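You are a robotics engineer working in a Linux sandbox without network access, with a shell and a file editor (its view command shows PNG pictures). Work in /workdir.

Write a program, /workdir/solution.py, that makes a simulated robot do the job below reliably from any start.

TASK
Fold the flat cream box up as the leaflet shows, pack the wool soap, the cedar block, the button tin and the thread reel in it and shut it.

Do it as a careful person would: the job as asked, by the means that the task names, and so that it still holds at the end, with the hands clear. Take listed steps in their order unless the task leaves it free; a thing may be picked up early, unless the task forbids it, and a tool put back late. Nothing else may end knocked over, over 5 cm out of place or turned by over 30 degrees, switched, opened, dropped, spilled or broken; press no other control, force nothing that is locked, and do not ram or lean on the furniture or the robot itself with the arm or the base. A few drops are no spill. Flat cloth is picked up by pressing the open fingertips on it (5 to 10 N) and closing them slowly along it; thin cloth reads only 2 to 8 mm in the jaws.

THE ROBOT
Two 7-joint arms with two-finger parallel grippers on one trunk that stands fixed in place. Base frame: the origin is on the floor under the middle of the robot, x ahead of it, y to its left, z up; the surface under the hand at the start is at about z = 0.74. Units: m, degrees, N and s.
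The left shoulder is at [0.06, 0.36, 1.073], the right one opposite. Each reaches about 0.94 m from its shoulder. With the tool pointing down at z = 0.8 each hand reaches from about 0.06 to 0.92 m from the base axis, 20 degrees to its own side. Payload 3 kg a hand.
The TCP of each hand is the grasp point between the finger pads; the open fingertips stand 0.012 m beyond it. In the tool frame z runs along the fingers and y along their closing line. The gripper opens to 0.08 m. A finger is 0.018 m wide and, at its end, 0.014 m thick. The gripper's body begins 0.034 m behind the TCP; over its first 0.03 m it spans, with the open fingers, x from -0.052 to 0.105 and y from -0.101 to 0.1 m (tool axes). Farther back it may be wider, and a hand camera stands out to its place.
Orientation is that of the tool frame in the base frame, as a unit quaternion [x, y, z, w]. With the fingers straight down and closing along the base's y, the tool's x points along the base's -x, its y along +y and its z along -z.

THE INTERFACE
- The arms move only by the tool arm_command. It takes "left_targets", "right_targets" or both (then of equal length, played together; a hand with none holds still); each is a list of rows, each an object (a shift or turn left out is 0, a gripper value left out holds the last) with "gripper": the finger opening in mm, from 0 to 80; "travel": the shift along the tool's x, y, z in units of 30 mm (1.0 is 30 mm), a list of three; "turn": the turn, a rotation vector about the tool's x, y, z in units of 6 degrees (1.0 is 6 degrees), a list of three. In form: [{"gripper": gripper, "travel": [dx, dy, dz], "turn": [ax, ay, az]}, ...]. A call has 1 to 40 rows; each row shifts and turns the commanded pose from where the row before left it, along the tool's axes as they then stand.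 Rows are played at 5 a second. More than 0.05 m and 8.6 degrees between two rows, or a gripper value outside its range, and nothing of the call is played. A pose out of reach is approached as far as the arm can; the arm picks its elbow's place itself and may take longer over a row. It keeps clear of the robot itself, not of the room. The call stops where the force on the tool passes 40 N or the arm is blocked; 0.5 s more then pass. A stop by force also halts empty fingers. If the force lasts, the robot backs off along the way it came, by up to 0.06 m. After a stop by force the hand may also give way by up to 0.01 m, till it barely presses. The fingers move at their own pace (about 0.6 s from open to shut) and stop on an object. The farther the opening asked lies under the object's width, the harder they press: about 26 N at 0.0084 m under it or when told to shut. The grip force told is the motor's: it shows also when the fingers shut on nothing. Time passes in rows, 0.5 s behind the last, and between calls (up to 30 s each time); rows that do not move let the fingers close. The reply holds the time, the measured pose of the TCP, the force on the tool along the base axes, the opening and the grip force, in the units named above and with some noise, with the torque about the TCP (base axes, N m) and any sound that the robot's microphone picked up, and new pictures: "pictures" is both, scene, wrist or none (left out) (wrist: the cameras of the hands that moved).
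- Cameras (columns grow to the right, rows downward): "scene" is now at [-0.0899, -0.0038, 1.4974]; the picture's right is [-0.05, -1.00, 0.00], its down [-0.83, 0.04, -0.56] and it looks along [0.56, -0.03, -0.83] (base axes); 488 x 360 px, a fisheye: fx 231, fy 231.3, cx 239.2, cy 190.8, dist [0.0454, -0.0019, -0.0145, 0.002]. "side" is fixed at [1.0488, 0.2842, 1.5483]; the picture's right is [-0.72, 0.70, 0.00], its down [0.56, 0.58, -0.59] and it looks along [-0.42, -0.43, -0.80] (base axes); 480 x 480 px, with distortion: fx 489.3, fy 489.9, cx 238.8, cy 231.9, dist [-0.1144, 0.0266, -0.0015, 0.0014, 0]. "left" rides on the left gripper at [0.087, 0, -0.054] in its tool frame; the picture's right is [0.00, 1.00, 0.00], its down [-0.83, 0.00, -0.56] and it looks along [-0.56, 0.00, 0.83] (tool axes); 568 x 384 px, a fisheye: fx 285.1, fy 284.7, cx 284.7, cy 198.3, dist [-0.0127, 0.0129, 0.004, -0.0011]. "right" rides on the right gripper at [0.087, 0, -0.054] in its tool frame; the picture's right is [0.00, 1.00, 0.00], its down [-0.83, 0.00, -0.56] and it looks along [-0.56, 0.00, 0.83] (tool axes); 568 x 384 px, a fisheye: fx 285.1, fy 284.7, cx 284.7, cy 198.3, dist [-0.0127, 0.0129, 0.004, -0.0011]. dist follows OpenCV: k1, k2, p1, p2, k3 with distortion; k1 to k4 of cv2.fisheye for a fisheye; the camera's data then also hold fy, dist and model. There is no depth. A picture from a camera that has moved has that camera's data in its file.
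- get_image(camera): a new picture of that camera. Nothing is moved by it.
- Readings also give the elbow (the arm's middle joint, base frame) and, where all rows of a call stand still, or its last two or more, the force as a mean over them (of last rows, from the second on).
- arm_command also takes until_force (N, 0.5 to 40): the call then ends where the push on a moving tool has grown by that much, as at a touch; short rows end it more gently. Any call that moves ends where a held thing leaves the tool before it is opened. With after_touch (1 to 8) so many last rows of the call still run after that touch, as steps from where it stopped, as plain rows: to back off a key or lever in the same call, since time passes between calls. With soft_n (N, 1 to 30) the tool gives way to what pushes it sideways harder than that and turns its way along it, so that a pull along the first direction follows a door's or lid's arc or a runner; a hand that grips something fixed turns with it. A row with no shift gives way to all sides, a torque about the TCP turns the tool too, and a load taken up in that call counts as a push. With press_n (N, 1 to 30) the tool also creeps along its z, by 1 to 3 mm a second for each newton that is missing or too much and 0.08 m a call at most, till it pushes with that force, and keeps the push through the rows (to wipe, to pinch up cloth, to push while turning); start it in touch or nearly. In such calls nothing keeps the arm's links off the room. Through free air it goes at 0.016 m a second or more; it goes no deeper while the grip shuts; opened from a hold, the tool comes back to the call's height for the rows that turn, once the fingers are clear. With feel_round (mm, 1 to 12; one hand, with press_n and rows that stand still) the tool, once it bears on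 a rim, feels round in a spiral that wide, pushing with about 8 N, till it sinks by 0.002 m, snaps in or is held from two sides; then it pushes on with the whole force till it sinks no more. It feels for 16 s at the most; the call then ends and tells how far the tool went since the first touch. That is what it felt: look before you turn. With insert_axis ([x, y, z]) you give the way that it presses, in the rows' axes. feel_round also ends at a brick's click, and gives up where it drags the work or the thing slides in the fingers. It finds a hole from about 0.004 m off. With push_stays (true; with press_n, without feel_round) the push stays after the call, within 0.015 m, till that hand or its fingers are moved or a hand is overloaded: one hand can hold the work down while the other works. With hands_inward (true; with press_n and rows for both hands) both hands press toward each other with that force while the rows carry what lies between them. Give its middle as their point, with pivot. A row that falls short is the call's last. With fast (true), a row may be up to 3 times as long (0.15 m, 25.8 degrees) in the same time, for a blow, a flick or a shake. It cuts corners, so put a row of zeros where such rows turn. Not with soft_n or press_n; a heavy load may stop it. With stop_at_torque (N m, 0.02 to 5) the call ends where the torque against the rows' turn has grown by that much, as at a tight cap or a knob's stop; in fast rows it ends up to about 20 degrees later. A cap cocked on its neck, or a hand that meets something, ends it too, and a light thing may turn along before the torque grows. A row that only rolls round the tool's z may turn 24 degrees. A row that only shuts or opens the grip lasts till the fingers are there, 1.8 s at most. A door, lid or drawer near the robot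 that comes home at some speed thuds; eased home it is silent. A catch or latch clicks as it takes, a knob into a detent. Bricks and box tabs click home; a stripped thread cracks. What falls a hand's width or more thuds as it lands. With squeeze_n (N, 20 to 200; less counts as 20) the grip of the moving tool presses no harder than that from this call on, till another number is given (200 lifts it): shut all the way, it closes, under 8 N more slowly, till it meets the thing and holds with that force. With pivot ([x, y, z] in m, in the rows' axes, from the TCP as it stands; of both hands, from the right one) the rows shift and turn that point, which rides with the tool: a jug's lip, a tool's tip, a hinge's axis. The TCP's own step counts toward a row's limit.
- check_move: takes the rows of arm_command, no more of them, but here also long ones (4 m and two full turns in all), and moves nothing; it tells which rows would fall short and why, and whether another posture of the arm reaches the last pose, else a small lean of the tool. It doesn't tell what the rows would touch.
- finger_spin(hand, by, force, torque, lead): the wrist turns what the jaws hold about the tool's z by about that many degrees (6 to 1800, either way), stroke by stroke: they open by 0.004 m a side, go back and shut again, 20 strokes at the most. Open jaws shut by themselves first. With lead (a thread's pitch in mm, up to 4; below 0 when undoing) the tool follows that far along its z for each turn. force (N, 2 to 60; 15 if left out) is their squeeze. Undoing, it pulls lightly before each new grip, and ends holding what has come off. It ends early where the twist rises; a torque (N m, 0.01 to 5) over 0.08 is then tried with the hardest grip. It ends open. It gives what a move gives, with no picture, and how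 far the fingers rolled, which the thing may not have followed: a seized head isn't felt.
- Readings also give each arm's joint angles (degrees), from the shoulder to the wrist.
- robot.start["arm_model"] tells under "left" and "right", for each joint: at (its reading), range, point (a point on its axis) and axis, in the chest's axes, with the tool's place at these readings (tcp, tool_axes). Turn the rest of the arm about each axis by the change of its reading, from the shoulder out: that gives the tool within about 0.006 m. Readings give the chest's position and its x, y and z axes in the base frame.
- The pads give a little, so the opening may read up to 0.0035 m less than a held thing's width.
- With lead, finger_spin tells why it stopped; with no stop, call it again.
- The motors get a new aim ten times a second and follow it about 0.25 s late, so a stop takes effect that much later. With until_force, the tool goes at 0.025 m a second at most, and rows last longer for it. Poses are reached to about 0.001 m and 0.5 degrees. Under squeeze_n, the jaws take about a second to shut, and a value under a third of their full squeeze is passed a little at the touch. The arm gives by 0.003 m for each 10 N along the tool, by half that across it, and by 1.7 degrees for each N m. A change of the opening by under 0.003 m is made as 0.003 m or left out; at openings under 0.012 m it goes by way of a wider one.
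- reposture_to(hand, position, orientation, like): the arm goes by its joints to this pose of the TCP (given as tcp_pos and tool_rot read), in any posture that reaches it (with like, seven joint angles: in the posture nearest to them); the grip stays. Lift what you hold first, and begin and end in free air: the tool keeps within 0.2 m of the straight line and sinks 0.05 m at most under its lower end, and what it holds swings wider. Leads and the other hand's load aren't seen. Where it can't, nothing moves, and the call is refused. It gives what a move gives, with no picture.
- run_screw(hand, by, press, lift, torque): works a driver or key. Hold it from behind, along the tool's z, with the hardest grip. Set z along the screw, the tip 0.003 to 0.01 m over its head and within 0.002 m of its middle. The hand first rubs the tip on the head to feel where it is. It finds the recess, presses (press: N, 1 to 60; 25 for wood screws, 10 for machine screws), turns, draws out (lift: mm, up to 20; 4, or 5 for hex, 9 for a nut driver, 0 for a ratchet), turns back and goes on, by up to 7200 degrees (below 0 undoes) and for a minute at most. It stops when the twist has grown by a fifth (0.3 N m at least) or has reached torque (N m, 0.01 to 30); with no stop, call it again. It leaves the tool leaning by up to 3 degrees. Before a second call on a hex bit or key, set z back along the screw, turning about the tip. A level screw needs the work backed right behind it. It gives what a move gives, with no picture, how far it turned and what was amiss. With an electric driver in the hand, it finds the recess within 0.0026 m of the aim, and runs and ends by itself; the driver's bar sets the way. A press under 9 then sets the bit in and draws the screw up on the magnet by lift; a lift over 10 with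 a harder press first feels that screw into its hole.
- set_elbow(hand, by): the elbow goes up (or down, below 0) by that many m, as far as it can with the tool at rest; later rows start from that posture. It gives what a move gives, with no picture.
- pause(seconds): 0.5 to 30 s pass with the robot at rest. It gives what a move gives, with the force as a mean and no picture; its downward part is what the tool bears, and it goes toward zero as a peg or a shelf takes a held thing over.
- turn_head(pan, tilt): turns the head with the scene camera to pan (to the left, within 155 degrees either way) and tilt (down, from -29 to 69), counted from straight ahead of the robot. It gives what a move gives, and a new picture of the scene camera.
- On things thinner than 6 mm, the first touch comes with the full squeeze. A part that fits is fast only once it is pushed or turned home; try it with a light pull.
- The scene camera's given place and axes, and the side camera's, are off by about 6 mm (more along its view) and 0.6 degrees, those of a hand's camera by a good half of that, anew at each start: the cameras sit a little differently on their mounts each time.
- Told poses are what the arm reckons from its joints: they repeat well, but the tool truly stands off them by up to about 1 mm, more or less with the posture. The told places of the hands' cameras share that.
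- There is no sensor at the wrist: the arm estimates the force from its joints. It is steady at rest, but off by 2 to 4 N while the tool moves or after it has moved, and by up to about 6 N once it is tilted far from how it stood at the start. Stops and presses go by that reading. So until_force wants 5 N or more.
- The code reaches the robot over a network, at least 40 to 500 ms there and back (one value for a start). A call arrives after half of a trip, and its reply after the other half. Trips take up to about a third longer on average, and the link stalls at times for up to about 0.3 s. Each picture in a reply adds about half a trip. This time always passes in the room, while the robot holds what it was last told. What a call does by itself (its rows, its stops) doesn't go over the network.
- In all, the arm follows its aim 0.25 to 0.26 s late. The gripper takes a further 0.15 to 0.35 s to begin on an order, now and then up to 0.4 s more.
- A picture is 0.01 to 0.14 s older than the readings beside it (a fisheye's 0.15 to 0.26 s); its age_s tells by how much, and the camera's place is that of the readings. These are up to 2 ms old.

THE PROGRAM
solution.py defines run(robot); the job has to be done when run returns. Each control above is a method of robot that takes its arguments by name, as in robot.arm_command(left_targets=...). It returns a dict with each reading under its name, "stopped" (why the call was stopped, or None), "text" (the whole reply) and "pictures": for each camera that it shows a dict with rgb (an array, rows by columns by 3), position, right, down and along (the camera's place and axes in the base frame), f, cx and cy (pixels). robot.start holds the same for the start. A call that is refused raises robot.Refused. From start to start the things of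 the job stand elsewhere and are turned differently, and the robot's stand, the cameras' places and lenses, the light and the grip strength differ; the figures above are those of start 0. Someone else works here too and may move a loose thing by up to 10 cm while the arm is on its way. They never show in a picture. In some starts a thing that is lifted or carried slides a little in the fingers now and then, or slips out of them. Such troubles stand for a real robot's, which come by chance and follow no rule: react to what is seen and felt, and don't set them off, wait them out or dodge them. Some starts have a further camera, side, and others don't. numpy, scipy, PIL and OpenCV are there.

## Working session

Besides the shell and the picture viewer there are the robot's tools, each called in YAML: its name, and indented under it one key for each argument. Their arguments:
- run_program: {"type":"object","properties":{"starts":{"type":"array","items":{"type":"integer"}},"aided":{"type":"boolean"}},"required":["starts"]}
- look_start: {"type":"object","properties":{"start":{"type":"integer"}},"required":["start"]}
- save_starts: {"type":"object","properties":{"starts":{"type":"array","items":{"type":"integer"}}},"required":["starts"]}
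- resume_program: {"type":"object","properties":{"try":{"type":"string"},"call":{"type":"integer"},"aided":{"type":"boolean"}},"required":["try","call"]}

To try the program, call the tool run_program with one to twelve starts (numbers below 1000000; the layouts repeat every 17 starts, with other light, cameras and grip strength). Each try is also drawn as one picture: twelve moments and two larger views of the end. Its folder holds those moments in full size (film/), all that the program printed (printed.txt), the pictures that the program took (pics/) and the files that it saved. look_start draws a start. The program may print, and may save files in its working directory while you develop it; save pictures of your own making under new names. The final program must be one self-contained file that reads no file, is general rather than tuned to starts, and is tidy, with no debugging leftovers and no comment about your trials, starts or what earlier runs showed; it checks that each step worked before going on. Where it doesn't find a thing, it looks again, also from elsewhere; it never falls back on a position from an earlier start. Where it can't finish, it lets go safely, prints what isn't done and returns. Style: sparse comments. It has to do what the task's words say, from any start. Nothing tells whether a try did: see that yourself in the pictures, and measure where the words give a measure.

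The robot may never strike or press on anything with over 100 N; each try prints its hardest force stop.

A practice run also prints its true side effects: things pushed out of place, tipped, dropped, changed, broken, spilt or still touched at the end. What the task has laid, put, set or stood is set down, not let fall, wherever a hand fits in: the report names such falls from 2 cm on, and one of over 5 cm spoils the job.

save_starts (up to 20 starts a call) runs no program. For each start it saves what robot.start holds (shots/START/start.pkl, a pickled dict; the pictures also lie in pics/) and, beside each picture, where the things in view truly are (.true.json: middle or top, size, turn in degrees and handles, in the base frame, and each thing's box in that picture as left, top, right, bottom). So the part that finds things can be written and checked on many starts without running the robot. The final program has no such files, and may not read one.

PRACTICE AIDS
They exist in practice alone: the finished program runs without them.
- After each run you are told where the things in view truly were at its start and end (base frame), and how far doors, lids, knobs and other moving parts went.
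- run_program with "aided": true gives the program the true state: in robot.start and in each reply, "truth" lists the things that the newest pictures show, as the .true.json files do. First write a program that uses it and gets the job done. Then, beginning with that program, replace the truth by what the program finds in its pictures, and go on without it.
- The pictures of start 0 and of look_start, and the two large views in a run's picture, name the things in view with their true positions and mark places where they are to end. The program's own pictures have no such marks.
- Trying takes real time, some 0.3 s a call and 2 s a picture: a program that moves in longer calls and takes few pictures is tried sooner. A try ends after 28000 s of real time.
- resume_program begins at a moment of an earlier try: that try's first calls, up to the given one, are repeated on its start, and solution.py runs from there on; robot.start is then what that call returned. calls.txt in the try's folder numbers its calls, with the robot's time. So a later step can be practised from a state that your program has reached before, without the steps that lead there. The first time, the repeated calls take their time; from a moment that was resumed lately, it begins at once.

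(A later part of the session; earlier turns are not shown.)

```bash
cd /workdir/new && ls && cat p8_shut.py && cat extra.py && cat bld fin
```

```text
belief.py
bld
c1.py
c2.py
c3.py
c4.py
c5.py
chk_col.py
dbg.py
drop.tpl
ed.py
el
extra.plain
extra.py
fin
final_v1.py
final_v2.py
final_v3.py
final_v4.py
lg
mk
mkstate.py
o1.py
o10.py
o11.py
o12.py
o13.py
o14.py
o15.py
o16.py
o17.py
o18.py
o19.py
o2.py
o3.py
o4.py
o5.py
o6.py
o7.py
o8.py
o9.py
off.py
p0_math.py
p1_arms.py
p2_model.py
p3_eyes.py
p4_find.py
p5_bench.py
p6_move.py
p7_fold.py
p8_shut.py
packstates
probe.tpl
r1.py
sm
t1.py
t2.py
t3.py
t4.py
tr
v3
v4
vt.py


# ---------------------------------------------------------------- packing and shutting

def lid_point(back, lid, along_lid, flap=None, along_flap=0):
    """(y, z) of a point on the outer face of the lid, or of its flap."""
    point = vec(BACK_Y, CARD / 2) + 39.8 * cs(back) + along_lid * cs(back + lid)
    if flap is None:
        return point + CARD / 2 * cs(back + lid - 90)
    return point + along_flap * cs(back + lid + flap) + CARD / 2 * cs(back + lid + flap - 90)


class Lid:
    """The back hand works the lid while the front hand holds the box down by its rim."""

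    OPENING, TILT = 60, 30
    OVER = ((5, 105), (15, 100), (25, 95), (35, 88), (45, 80), (54, 74))

    def __init__(self, bench):
        self.bench, self.arms, self.box = bench, bench.arms, bench.box
        self.hand, self.holder = bench.back, bench.front
        self.R = upright(toward_robot(self.box))
        self.angle = self.box.angles['back wall'] + self.box.angles['lid'] - 90
        self.rim = self.box.pose(vec(0, -66.5, 42), lean(-Y, 44) @ upright(-Y), vec(8.5, 0, TIP))

    def hold(self):
        come_down(self.bench, self.holder, self.rim, 70)
        self.arms.go(self.holder, self.arms.loaded(self.holder, self.rim, 21 * Z), step=4)
        self.check_hold(2.5)

    def check_hold(self, lag):
        if self.arms.lag(self.holder)[2] < lag:
            raise Failed('the rim is not under the fingers')

    def on_flap(self, angle, out=0, height=14):
        tilt = np.interp(angle, [0, 25, 90], [15, 12, -32])
        point = vec(BACK_Y, CARD / 2) + 161.5 * cs(angle) + height * cs(90 - tilt) + out * cs(-tilt)
        return self.box.pose(vec(0, *point), lean(Y, tilt) @ self.R)

    def raise_back(self):
        """Swings the lid up by its flap and holds it there till the back wall's crease has set."""
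        arms, h, start = self.arms, self.hand, max(self.box.angles['back wall'], 0)
        self.hold()
        come_down(self.bench, h, self.on_flap(start, 6, 24), 44)
        arms.go(h, self.on_flap(start, 6, 16), self.on_flap(start) + (24,), self.on_flap(start) + (0,), step=12)
        arms.go(h, *map(self.on_flap, np.linspace(start, 80, 20)))
        arms.wait(15)
        arms.go(h, *map(self.on_flap, np.linspace(76, 50, 7)))
        arms.go(h, self.on_flap(50), grip=50)
        arms.go(h, self.on_flap(50, 0, 70), step=15)

    def behind(self, point, opening, inner=False):
        """The back hand with the outer or inner edge of its forward fingertip at (y, z)."""
        corner = outer_corner(self.R, -Y, opening - 2 * FINGER * inner)
        return self.box.pose(vec(0, *point), lean(Y, self.TILT) @ self.R, corner) + (opening,)

    def astride(self, lid, back=68, opening=OPENING):
        """One finger holds the back wall upright, and the other bears on the lid."""
        inner = 90 - lid <= self.TILT
        y = back - (self.OPENING + FINGER * (not inner)) * cs(self.TILT)[0]
        c, s = cs(90 - lid)
        return self.behind((y, 41.3 + (CARD / 2 + (BACK_Y - y) * s) / c), opening, inner)

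    def before(self, point, tilt=26):
        return self.box.pose(vec(0, *point), lean(-Y, tilt) @ upright(-Y), vec(-8.5, 0, TIP))

    def tuck(self, lid, flap, along, ahead):
        return self.before(lid_point(90, lid, 121, flap, along) + (ahead, 0))

    def away(self, back, lid):
        return up(self.behind(lid_point(back, lid, 215), 0), 30)

    def bring_over(self):
        arms, h, back, lid = self.arms, self.hand, self.box.angles['back wall'], self.box.angles['lid']
        if self.angle < 55:
            arms.glide({h: [self.away(back, lid), self.behind(lid_point(back - 7, lid, 175), 0)]})
            along = np.interp(lid, *zip(*self.OVER))
            # A low lid is taken near its end, or the hand's body would come down on the flap.
            arms.go(h, *[self.behind(lid_point(angle, lid, along + np.interp(angle + lid, [35, 75], [12, 0])), 0)
                         for angle in np.linspace(back - 7, 85, 6)], step=20)
            arms.go(h, *[self.behind(lid_point(90, np.clip(lid, angle, 54), min(along, radius)), 80)
                         for angle, radius in self.OVER], step=12)
            arms.go(h, *[self.astride(63, 70, opening) for opening in (80, 75, 70, 65, 60, 60, 60)], step=5)
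        else:
            come_down(self.bench, h, self.astride(self.angle - 2, 77), self.OPENING)
            arms.go(h, self.astride(max(self.angle, 60), 77), self.astride(max(self.angle + 3, 63), 70), step=5)
        self.check_hold(1.2)

    def tuck_in(self):
        """The front hand keeps the flap bent while the lid comes down, till its tip is inside the box."""
        arms, h, holder = self.arms, self.hand, self.holder
        start = max(60, self.angle)
        along = np.interp(start, [60, 77, 80], [18, 14, 11])
        arms.go(holder, up(self.rim, 2), self.before((-85, 58), 40), self.before((-90, 258 - 2 * start), 28),
                self.tuck(start, -50, 34, 0), step=12)
        arms.go(holder, *[self.tuck(start, flap, along + max(10 - flap, 0) / 4, np.interp(flap, [70, 95, 100], [0, 2, 3.5]))
                          for flap in (-25, 10, 40, 55, 70, 85, 95, 100)], step=6)
        for lid, lead, along in ((65, 2.5, 17), (70, 3, 16), (74, 3.5, 15), (77, 4, 14), (80, 4.5, 11)):
            if lid > start:
                give = np.clip((arms.lag(h) - arms.lag(holder)) @ self.box.axes @ Y, 3.5, 8)
                arms.play({h: line(arms.aim[h], self.astride(lid + lead), 1.5),
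                           holder: line(arms.aim[holder], self.tuck(lid, 100, along, give), 3)})
        arms.go(holder, self.before((-60, 54)), self.before((-85, 62), 30), step=4)

    def press(self):
        arms, h = self.arms, self.hand
        arms.go(h, self.astride(88), self.astride(93), step=2)
        arms.go(h, up(self.astride(91.5), -min(arms.lag(h)[2], 5)))
        arms.wait(10)
        arms.go(h, self.astride(90, 71), self.astride(80, 74), step=2)
        arms.go(h, up(arms.aim[h], 80), step=8)

    def close(self):
        self.hold()
        try:
            self.bring_over()
            if self.angle < 81:
                self.tuck_in()
            self.press()
        except Failed:
            self.arms.go(self.hand, self.away(45, 5))  # or the lid would spring against this hand and shove the box along
            raise


def raise_back_wall(bench):
    persist(bench, 'raising the back wall', 40, {'back wall': (0, 93), 'flap': (36, 60)},
            lambda angles: angles['back wall'] > 30, lambda count: Lid(bench).raise_back(), 4)


def wall_gap(box, points):
    x, y, _ = box.local(points).T
    return min(80 - np.abs(x).max(), y.min() + 58, 67 - y.max())


def is_packed(box, thing):
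    return thing.body()[:, 2].max() < 37 and wall_gap(box, thing.body() + thing.place) > -3


def unpacked(bench):
    return [thing for thing in bench.things if not is_packed(bench.box, thing)]


def is_astray(box, thing):
    askew = abs(wrap(thing.yaw - box.yaw, 180)) * (not thing.round)
    return thing.tip or askew > 15 or np.linalg.norm(box.local(thing.place) - thing.slot) > 10


def free_slots(bench, thing):
    """Its own place in the box, or the nearest ones that no other thing takes up."""
    box, shape = bench.box, thing.skin()[0] @ bench.box.axes.T
    shifts = sorted(itertools.product(range(-84, 85, 7), range(-70, 71, 7), [0]), key=np.linalg.norm)
    places = [box.world(thing.slot + shift) for shift in shifts]
    return [place for place in places
            if wall_gap(box, shape + place) > 9 and gap_to(bench.solids(thing), shape + place) > 3][:12]


def plan_packing(bench, thing):
    x, y, _ = bench.box.axes.T
    cameras = {bench.front: [-y], bench.back: []} if thing.round else dict.fromkeys(HANDS, (x, -x))
    slots = free_slots(bench, thing)
    crowded = any(is_packed(bench.box, other) and is_astray(bench.box, other) for other in bench.things if other is not thing)
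    return None if thing.tip else plan_carry(bench, thing, slots if crowded else slots[:1], cameras)


def can_pack(bench, thing, x, y, z, yaw):
    """Whether the thing could be packed from there, with the back wall raised."""
    back = bench.box.angles['back wall']
    with supposing(bench, box=bench.box.but(angles={'back wall': back if back > 20 else 36})):
        with supposing(thing, place=vec(x, y, z), yaw=yaw, tip=None):
            return bool(plan_packing(bench, thing))


def bring_near(bench, thing):
    box = bench.box
    beside = box.world((np.sign(box.local(thing.place)[0]) * 150, -70, 0))
    blocked = distance_from(paint(box.corners() + [zone(box, 125, -100, 270)]))
    thing.stations.append(thing.place)
    for station in thing.stations:
        blocked[np.linalg.norm(GRID[..., :2] - station[:2], axis=2) < 25] = 0
    set_aside(bench, thing, blocked, beside, functools.lru_cache(None)(functools.partial(can_pack, bench, thing)))


def fetch(bench):
    """While the lid still lies flat, brings near what it will be in the way of."""
    for thing in bench.things:
        for _ in range(6):
            if len(thing.stations) > 1 and stretch(thing.place) < 790 or can_pack(bench, thing, *thing.place, thing.yaw):
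                break
            attempt(bench, 'fetching the ' + thing.name, bring_near, bench, thing)
    bench.look(40)


def pack_thing(bench, thing):
    with supposing(bench, may_brush_lid=len(thing.stations) > 3):
        plan = plan_packing(bench, thing)
        if plan:
            carry(bench, thing, *plan)
        else:
            bring_near(bench, thing)


def next_thing(bench, left):
    """The round things go in last, since the fingers need their room to set the others down."""
    due = sorted((thing for thing in left if thing.round == left[0].round), key=lambda thing: len(thing.stations) // 3)
    return next((thing for thing in due if plan_packing(bench, thing)), due[0])


def pack(bench):
    tidied = []
    for _ in range(24):
        left = unpacked(bench)
        if not left:
            return
        strays = [thing for thing in bench.things if thing not in left and is_astray(bench.box, thing) and tidied.count(thing) < 2]
        tidied += strays[:1]
        first = strays[0] if strays else next_thing(bench, left)
        attempt(bench, 'packing the ' + first.name, pack_thing, bench, first)
        views = bench.look(40, {'back wall': (21, 54)})
        bench.notice_moves(views, unpacked(bench))
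        for thing in bench.things:
            if is_packed(bench.box, thing) and not thing.tip:
                sight(bench, thing, views, 30)
    raise Failed('the %s is not in the box' % left[0].name)


def shut(bench):
    persist(bench, 'shutting the lid', 40, {'back wall': (0, 87), 'lid': (0, 96), 'flap': (24, 90)},
            is_shut, lambda count: Lid(bench).close())


# ---------------------------------------------------------------- the job

STEPS = (('finding the box and the things', Bench.survey), ('laying the blank out', arrange),
         ('the side walls', fold_sides), ('the ears', fold_ears), ('the front wall', fold_front),
         ("the lid's wings", fold_wings), ("the lid's flap", fold_flap), ('fetching the things', fetch),
         ('the back wall', raise_back_wall), ('packing', pack), ('shutting the lid', shut))


def run(robot):
    bench = Bench(robot)
    for done, (_, step) in enumerate(STEPS):
        try:
            step(bench)
        except (Failed, Lost, robot.Refused) as trouble:
            print('Stopped: %s. Not done: %s.' % (trouble, ', '.join(name for name, _ in STEPS[done:])))
            ease_off(bench, let_go=True)
            break
    try:
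        bench.fly(IDLE)
    except (Failed, robot.Refused) as trouble:
        print('The hands could not be drawn back: %s' % trouble)
def shut1(bench):
    bench.box=bench.box.but(4*bench.box.axes[:,1])
    PICS[0]=['scene']
    l=Lid(bench); l.rim=Lid(type('B',(),dict(arms=bench.arms,box=bench.box.but(-4*bench.box.axes[:,1]),back=bench.back,front=bench.front))).rim
    bench.box=bench.box.but(-4*bench.box.axes[:,1])
    shut(bench); bench.fly(IDLE)
def shut2(bench):
    PICS[0]=['scene']
    bench.look(40,{'back wall': (0, 87), 'lid': (0, 96), 'flap': (24, 90)})
    shut(bench); bench.fly(IDLE)
STAGES=[shut1,shut2]
#!/usr/bin/env python3
# bld [last]  |  bld RUN CALL first [last]
import sys,glob,zlib,base64,os,py_compile
os.chdir('/workdir/new'); a=sys.argv[1:]
s=''.join(open(f).read() for f in sorted(glob.glob('p[0-9]_*.py'))+['dbg.py']+glob.glob('extra.py'))
if len(a)>=3:
    f=glob.glob(f'/workdir/runs/{a[0]}*/state_{a[1]}.pkl')[0]
    s+='SAVED=%r\ndef run(robot): drive(robot,STAGES,SAVED,%s,%r,%r)\n'%(base64.b64encode(zlib.compress(open(f,'rb').read())).decode(),a[1],a[2],a[3] if len(a)>3 else None)
else: s+='def run(robot): drive(robot,STAGES,last=%r)\n'%(a[0] if a else None)
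open('../solution.py','w').write(s); py_compile.compile('../solution.py',doraise=True)
#!/usr/bin/env python3
import glob,os,ast,re,py_compile,collections
os.chdir('/workdir/new')
s='\n\n\n'.join(open(f).read().strip('\n') for f in sorted(glob.glob('p[0-9]_*.py')))+'\n'
open('../solution.py','w').write(s); py_compile.compile('../solution.py',doraise=True)
t=ast.parse(s)
loads=collections.Counter(); defs=set()
for n in ast.walk(t):
    if isinstance(n,ast.Name):
        if isinstance(n.ctx,ast.Load): loads[n.id]+=1
        else: defs.add(n.id)
    elif isinstance(n,ast.Attribute):
        if isinstance(n.ctx,ast.Load): loads[n.attr]+=1
        else: defs.add(n.attr)
    elif isinstance(n,(ast.FunctionDef,ast.ClassDef)): defs.add(n.name)
    elif isinstance(n,(ast.Import,ast.ImportFrom)): defs|={a.asname or a.name for a in n.names}
print('unused:',[d for d in defs if not loads[d]])
for f in ast.walk(t):
    if isinstance(f,ast.FunctionDef):
        l={n.id for n in ast.walk(f) if isinstance(n,ast.Name) and isinstance(n.ctx,ast.Load)}
        st={n.id for n in ast.walk(f) if isinstance(n,ast.Name) and not isinstance(n.ctx,ast.Load)}|{a.arg for a in f.args.args}
        u=st-l-{'_','self'}
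        if u: print(f.name,u)
print(len(s.splitlines()),'lines; longest',max(map(len,s.splitlines())),'; triple blanks',len(re.findall(r'\n\n\n\n',s)))
print([l for l in s.splitlines() if re.search(r'truth|open\(|pickle|imwrite|TODO|start \d',l)])
```

```bash
cd /workdir/new && wc -l p*.py && cat p0*.py p1*.py
```

```text
   84 p0_math.py
  243 p1_arms.py
  136 p2_model.py
  191 p3_eyes.py
  268 p4_find.py
  236 p5_bench.py
  277 p6_move.py
  320 p7_fold.py
  251 p8_shut.py
 2006 total
"""Folds the flat mailer box, packs four things into it and shuts it.

Lengths are in mm and angles in degrees. A pose is (position, rotation matrix).
The box frame lies under the middle of the box's floor, with y toward the lid.
"""
import collections
import contextlib
import functools
import itertools
import re

import cv2
import numpy as np
from scipy.optimize import differential_evolution
from scipy.spatial.transform import Rotation

X, Y, Z = np.eye(3)
HANDS = ('left', 'right')
OUTWARD = {'left': Y, 'right': -Y}


class Failed(Exception):
    """A step did not work; it may be tried again."""


class OutOfReach(Failed):
    pass


class Lost(Exception):
    """A thing is nowhere to be seen, so the job cannot be finished."""


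@contextlib.contextmanager
def supposing(owner, **values):
    before = {name: getattr(owner, name) for name in values}
    vars(owner).update(values)
    try:
        yield
    finally:
        vars(owner).update(before)


def vec(*parts):
    return np.array(parts, float)


def unit(v):
    return np.asarray(v, float) / np.linalg.norm(v)


def cs(deg):
    return vec(np.cos(np.radians(deg)), np.sin(np.radians(deg)))


def wrap(deg, period=360):
    return (deg + period / 2) % period - period / 2


def rot(axis, deg):
    return cv2.Rodrigues(unit(axis) * np.radians(deg))[0]


def lean(toward, deg):
    return rot(np.cross(Z, toward), deg)


def upright(camera):
    """Tool axes with the fingers down and the hand's camera on the given side."""
    return np.column_stack([unit(camera), np.cross(-Z, unit(camera)), -Z])


def up(pose, height):
    return pose[0] + height * Z, pose[1]


def line(a, b, step, swing=8):
    """Poses from a to b, at most step mm and swing degrees apart; b may bring an opening."""
    turn = Rotation.from_matrix(a[1].T @ b[1]).as_rotvec()
    n = max(1, int(np.ceil(max(np.linalg.norm(b[0] - a[0]) / step, np.degrees(np.linalg.norm(turn)) / swing))))
    return [(a[0] + (b[0] - a[0]) * k / n, a[1] @ cv2.Rodrigues(turn * k / n)[0]) + (tuple(b[2:]) if k == 1 else ())
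            for k in range(1, n + 1)]


# ---------------------------------------------------------------- arms

TIP = 12.0
FINGER = 12.8
UPPER_ARM, FOREARM, BALL = 327, 393, 20
JOINT_STIFFNESS = vec(4500, 4500, 3500, 3500, 2000, 2000, 2000)
CAMERA_PLACE = vec(87, 0, -54)
SHOULDER = {h: vec(60, 0, 1073) + 360 * OUTWARD[h] for h in HANDS}
IDLE = {h: (vec(600, 0, 1100) + 350 * OUTWARD[h], upright(OUTWARD[h])) for h in HANDS}
IDLE_JOINTS = vec(-6, -3, 7, 117, 0, 66, -89)
ELBOW_ROOM = {'left': 110, 'right': 12}  # beyond the shoulder; on the right are the leaflet and a wall


def hand_blocks(opening):
    """The hand as blocks in its tool frame: (block, axis, low or high)."""
    a = opening / 2
    return vec((-9, 9, a, a + 12, -6, 12), (-10.5, 10.5, a + 4, a + 26, -34, -6),
               (-9, 9, -a - 12, -a, -6, 12), (-10.5, 10.5, -a - 26, -a - 4, -34, -6),
               (-21, 21, -100, 100, -55, -34), (-31, 31, -104, 104, -100, -55), (-52, -28, -17, 17, -83, -45),
               (-42, 42, -42, 42, -290, -107), (-30, 30, -95, 95, -160, -107),
               (25, 75, -6, 6, -95, -68), (66, 109, -17, 17, -92, -50)).reshape(-1, 3, 2)


def hand_points(opening, finger_step=12):
    grids = [np.meshgrid(*[np.linspace(lo, hi, max(2, int((hi - lo) / (finger_step if k < 4 else 12)) + 1)) for lo, hi in block])
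             for k, block in enumerate(hand_blocks(opening))]
    return np.vstack([np.stack(grid, -1).reshape(-1, 3) for grid in grids])


def hand_gap(a, b):
    """Distance between two hands, each given as (position, rotation, opening)."""
    gaps = []
    for one, other in ((a, b), (b, a)):
        points = (hand_points(one[2]) @ one[1].T + one[0] - other[0]) @ other[1]
        blocks = hand_blocks(other[2])
        d = np.maximum(blocks[None, :, :, 0] - points[:, None], points[:, None] - blocks[None, :, :, 1])
        gaps.append((np.linalg.norm(np.maximum(d, 0), axis=2) + np.minimum(d.max(2), 0)).min())
    return min(gaps)


def wrist_of(h, pose):
    """The top of the hand's axis, and the wrist joint beside it."""
    along = pose[1][:, 2]
    top = pose[0] - 207 * along
    arm = SHOULDER[h] - top
    return top, top + 88 * unit(arm - arm @ along * along)


def forearm_balls(h, pose):
    """Centres of balls that line the underside of the wrist, the forearm and the raised elbow."""
    top, wrist = wrist_of(h, pose)
    span, back = np.linalg.norm(SHOULDER[h] - wrist), unit(SHOULDER[h] - wrist)
    inward, along = unit(np.cross(Z, back)) * OUTWARD[h][1], (FOREARM ** 2 - UPPER_ARM ** 2 + span ** 2) / (2 * span)
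    elbow = wrist + along * back + np.sqrt(max(FOREARM ** 2 - along ** 2, 0)) * Z
    forearm = [wrist + s * (back + 0.25 * Z) for s in range(-25, 130, 25)]
    return ([middle + aside * inward - 40 * Z for aside in range(-65, 66, 26) for middle in [top] + forearm]
            + [middle + 103 * inward - 30 * Z for middle in forearm[:5]] + [elbow - 100 * inward - 67 * Z])


def leeway(poses):
    """How much room the arms have at these poses: short of their reach, and clear of each other."""
    wrists = {h: wrist_of(h, pose) for h, pose in poses.items()}
    room = []
    for h, (top, wrist) in wrists.items():
        room.append(712 - np.linalg.norm(SHOULDER[h] - wrist))
        for other in set(poses) - {h}:
            arm, apart = (SHOULDER[h] - top)[:2], (wrists[other][0] - top)[:2]
            room.append(np.linalg.norm(apart - np.clip(apart @ arm / (arm @ arm), 0, 1) * arm) - 160)
    return min(room)


def stretch(places):
    """The level distance from the nearer shoulder."""
    return np.minimum(*[np.linalg.norm((places - SHOULDER[h])[..., :2], axis=-1) for h in HANDS])


def bearing(h, R):
    """How far the hand is turned from having its camera outward, away from the robot being negative."""
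    camera = R[:, 0]
    return np.degrees(np.arctan2(-camera[0], OUTWARD[h] @ camera))


class Arms:
    """Plays paths of base-frame poses and keeps track of what was commanded."""

    def __init__(self, robot):
        self.robot = robot
        self.reply, self.clicks, self.cramped = robot.start, 0, False
        self.model = robot.start['arm_model']
        self.aim = {h: self.pose(h) for h in HANDS}

    def pose(self, h):
        return (1000 * vec(*self.reply[h + '_tcp_pos']), Rotation.from_quat(self.reply[h + '_tool_rot']).as_matrix())

    def opening(self, h):
        return 1000 * self.reply[h + '_opening']

    def force(self, h):
        return vec(*self.reply[h + '_force'])

    def elbow(self, h):
        return 1000 * vec(*self.reply[h + '_elbow']) - SHOULDER[h]

    def lag(self, h):
        return self.pose(h)[0] - self.aim[h][0]

    def rows(self, h, poses):
        (p, R), rows = self.aim[h], []
        for q, Q, *opening in poses:
            rows.append({'travel': (R.T @ (q - p) / 30).tolist(),
                         'turn': (np.degrees(Rotation.from_matrix(R.T @ Q).as_rotvec()) / 6).tolist()})
            if opening:
                rows[-1]['gripper'] = float(np.clip(opening[0], 0, 80))
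            p, R = q, Q
        return rows

    def path(self, h, way, step=40, start=None):
        """Rows through the way's poses; wide turns go round by the side that the wrist allows."""
        poses, a = [], start or self.aim[h]
        for b in way:
            turns = bearing(h, a[1]), bearing(h, b[1])
            if np.ptp(turns) > 150:
                middle = (a[0] + b[0]) / 2, upright(rot(Z, np.mean(turns) * OUTWARD[h][1]) @ OUTWARD[h])
                poses += line(a, middle, step)
                a = middle
            poses += line(a, b, step)
            a = b
        return poses

    def paired(self, paths):
        """The paths at one length, and that length, provided that the hands keep clear of each other."""
        n = max(map(len, paths.values()))
        paths = {h: poses + [poses[-1][:2]] * (n - len(poses)) for h, poses in paths.items()}
        opening = {h: self.opening(h) for h in HANDS}
        for i in range(n):
            now = {h: paths[h][i] if h in paths else self.pose(h) for h in HANDS}
            opening.update({h: now[h][2] for h in HANDS if len(now[h]) > 2})
            if (n - 1 - i) % 2 == 0 and np.linalg.norm(now['left'][0] - now['right'][0]) < 260:
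                if hand_gap(*[now[h][:2] + (opening[h],) for h in HANDS]) < -1:
                    raise Failed('the hands would meet')
        return paths, n

    def play(self, paths, carrying=False, jolted=False, **options):
        """Plays both hands' rows together; tells whether it ended at a touch.

        After one jolt to a hand that only holds the card, that hand presses again and the other goes on.
        """
        (paths, n), done = self.paired(paths), 0
        holding = {h: self.aim[h] for h in HANDS if h not in paths and self.force(h)[2] > 6 and not jolted}
        while done < n:
            part = {h: poses[done:done + 40] for h, poses in paths.items()}
            self.reply = self.robot.arm_command(**{h + '_targets': self.rows(h, part[h]) for h in part}, **options)
            self.clicks += self.reply['text'].count('click')
            stop = self.reply['stopped']
            if not stop and 'out of reach' not in self.reply['text']:
                self.aim.update({h: part[h][-1][:2] for h in part})
                done += 40
                continue
            self.aim.update({h: self.pose(h) for h in (HANDS if stop else part)})
            if not stop:
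                raise OutOfReach('a pose is out of reach')
            if 'until_force' in options:
                return True
            row = re.search(r'row (\d+)', stop)
            if row and 'force' in stop and any(h + ' hand' in stop for h in holding):
                jolted = True
                self.both({h: [pose] for h, pose in holding.items()}, step=3, jolted=True)
            elif carrying or not row or 'held thing' not in stop:
                raise Failed(stop)
            done += int(row.group(1))
            if done < n:
                rest = {h: line(self.aim[h], poses[done], 10) + poses[done + 1:] for h, poses in paths.items()}
                return self.play(rest, carrying, jolted, **options)
        return False

    def go(self, h, *way, step=40, grip=None, **options):
        poses = self.path(h, way, step)
        if grip is not None:
            poses[0] = poses[0][:2] + (grip,)
        return self.play({h: poses}, **options)

    def both(self, ways, step=40, **options):
        return self.play({h: self.path(h, way, step) for h, way in ways.items()}, **options)

    def glide(self, ways, step=40):
        """Goes through free air in short legs, and between them raises an elbow that has swung out too far."""
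        paths, n = self.paired({h: self.path(h, way, step) for h, way in ways.items()})
        leaning = max(np.linalg.norm(poses[-1][1][:, 2] - self.aim[h][1][:, 2]) for h, poses in paths.items())
        for leg in np.array_split(range(n), min(n, int(max(n / 5, np.degrees(leaning) / 8)) + 1)):
            with contextlib.suppress(OutOfReach) if leg[-1] < n - 1 else contextlib.nullcontext():
                self.both({h: [poses[k] for k in leg] for h, poses in paths.items()}, 1.1 * step)
            for h in paths:
                if self.elbow(h) @ OUTWARD[h] > ELBOW_ROOM[h] or h == 'right' and self.elbow(h)[2] < 110:
                    self.reply = self.robot.set_elbow(hand=h, by=0.05)
        self.aim.update({h: (self.pose(h)[0], self.aim[h][1]) for h in paths})  # drops what adds up over many rows

    def wait(self, seconds):
        self.reply = self.robot.pause(seconds=seconds)

    def jacobian(self, h):
        model, R, t, axes, points = self.model[h], np.eye(3), np.zeros(3), [], []
        for axis, point, turn in zip(model['axis'], model['point'], vec(*self.reply[h + '_joint angles']) - model['at']):
            axes.append(R @ axis)
            points.append(R @ point + t)
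            S = rot(axes[-1], turn)
            R, t = S @ R, S @ (t - points[-1]) + points[-1]
        tcp = R @ model['tcp'] + t
        return np.array([np.r_[np.cross(a, tcp - p), a] for a, p in zip(axes, points)]).T

    def reposture(self, h, pose, like):
        with contextlib.suppress(self.robot.Refused):
            self.reply = self.robot.reposture_to(hand=h, position=(pose[0] / 1000).tolist(), like=like.tolist(),
                                                 orientation=Rotation.from_matrix(pose[1]).as_quat().tolist())
            self.aim[h] = self.pose(h) if self.reply['stopped'] else pose

    def wound_up(self):
        """A shoulder or wrist that has been straight may come out of it bent over backward, and soon meet its stops."""
        joints = {h: self.reply[h + '_joint angles'] for h in HANDS}
        return [h for h, q in joints.items() if abs(q[0] - q[2]) > 150 or abs(q[4]) > 130 or q[5] < 0]

    def unwind(self):
        for h in HANDS if self.cramped else self.wound_up():
            self.reposture(h, IDLE[h], IDLE_JOINTS)
        self.cramped = False

    def spread_elbows(self):
        """Sets the elbows a little outward, which turns the bulky wrists away from each other."""
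        for h, out in OUTWARD.items():
            along, elbow, J = unit(wrist_of(h, self.pose(h))[1] - SHOULDER[h]), self.elbow(h), self.jacobian(h)
            aside, idle = unit(np.cross(Z, along)) * out[1], np.linalg.svd(J)[2][-1]
            shift = np.clip(ELBOW_ROOM[h] - 40 - elbow @ (out - aside), 0, 55) - elbow @ aside
            if abs(shift) > 22:
                rate = np.radians(np.cross(J[3:, :3] @ idle[:3], elbow)) @ aside
                self.reposture(h, self.aim[h], self.reply[h + '_joint angles'] + idle * np.clip(shift / rate, -50, 50))

    def loaded(self, h, pose, force):
        """The pose to command so that the tool stands at pose while force acts on it."""
        (p, R), J = pose[:2], self.jacobian(h)
        give = J @ (J[:3].T @ force / JOINT_STIFFNESS)
        flex = R @ (vec(0.15, 0.15, 0.3) * (R.T @ force))
        return (p - 1000 * give[:3] - flex, cv2.Rodrigues(-give[3:])[0] @ R) + tuple(pose[2:])
```

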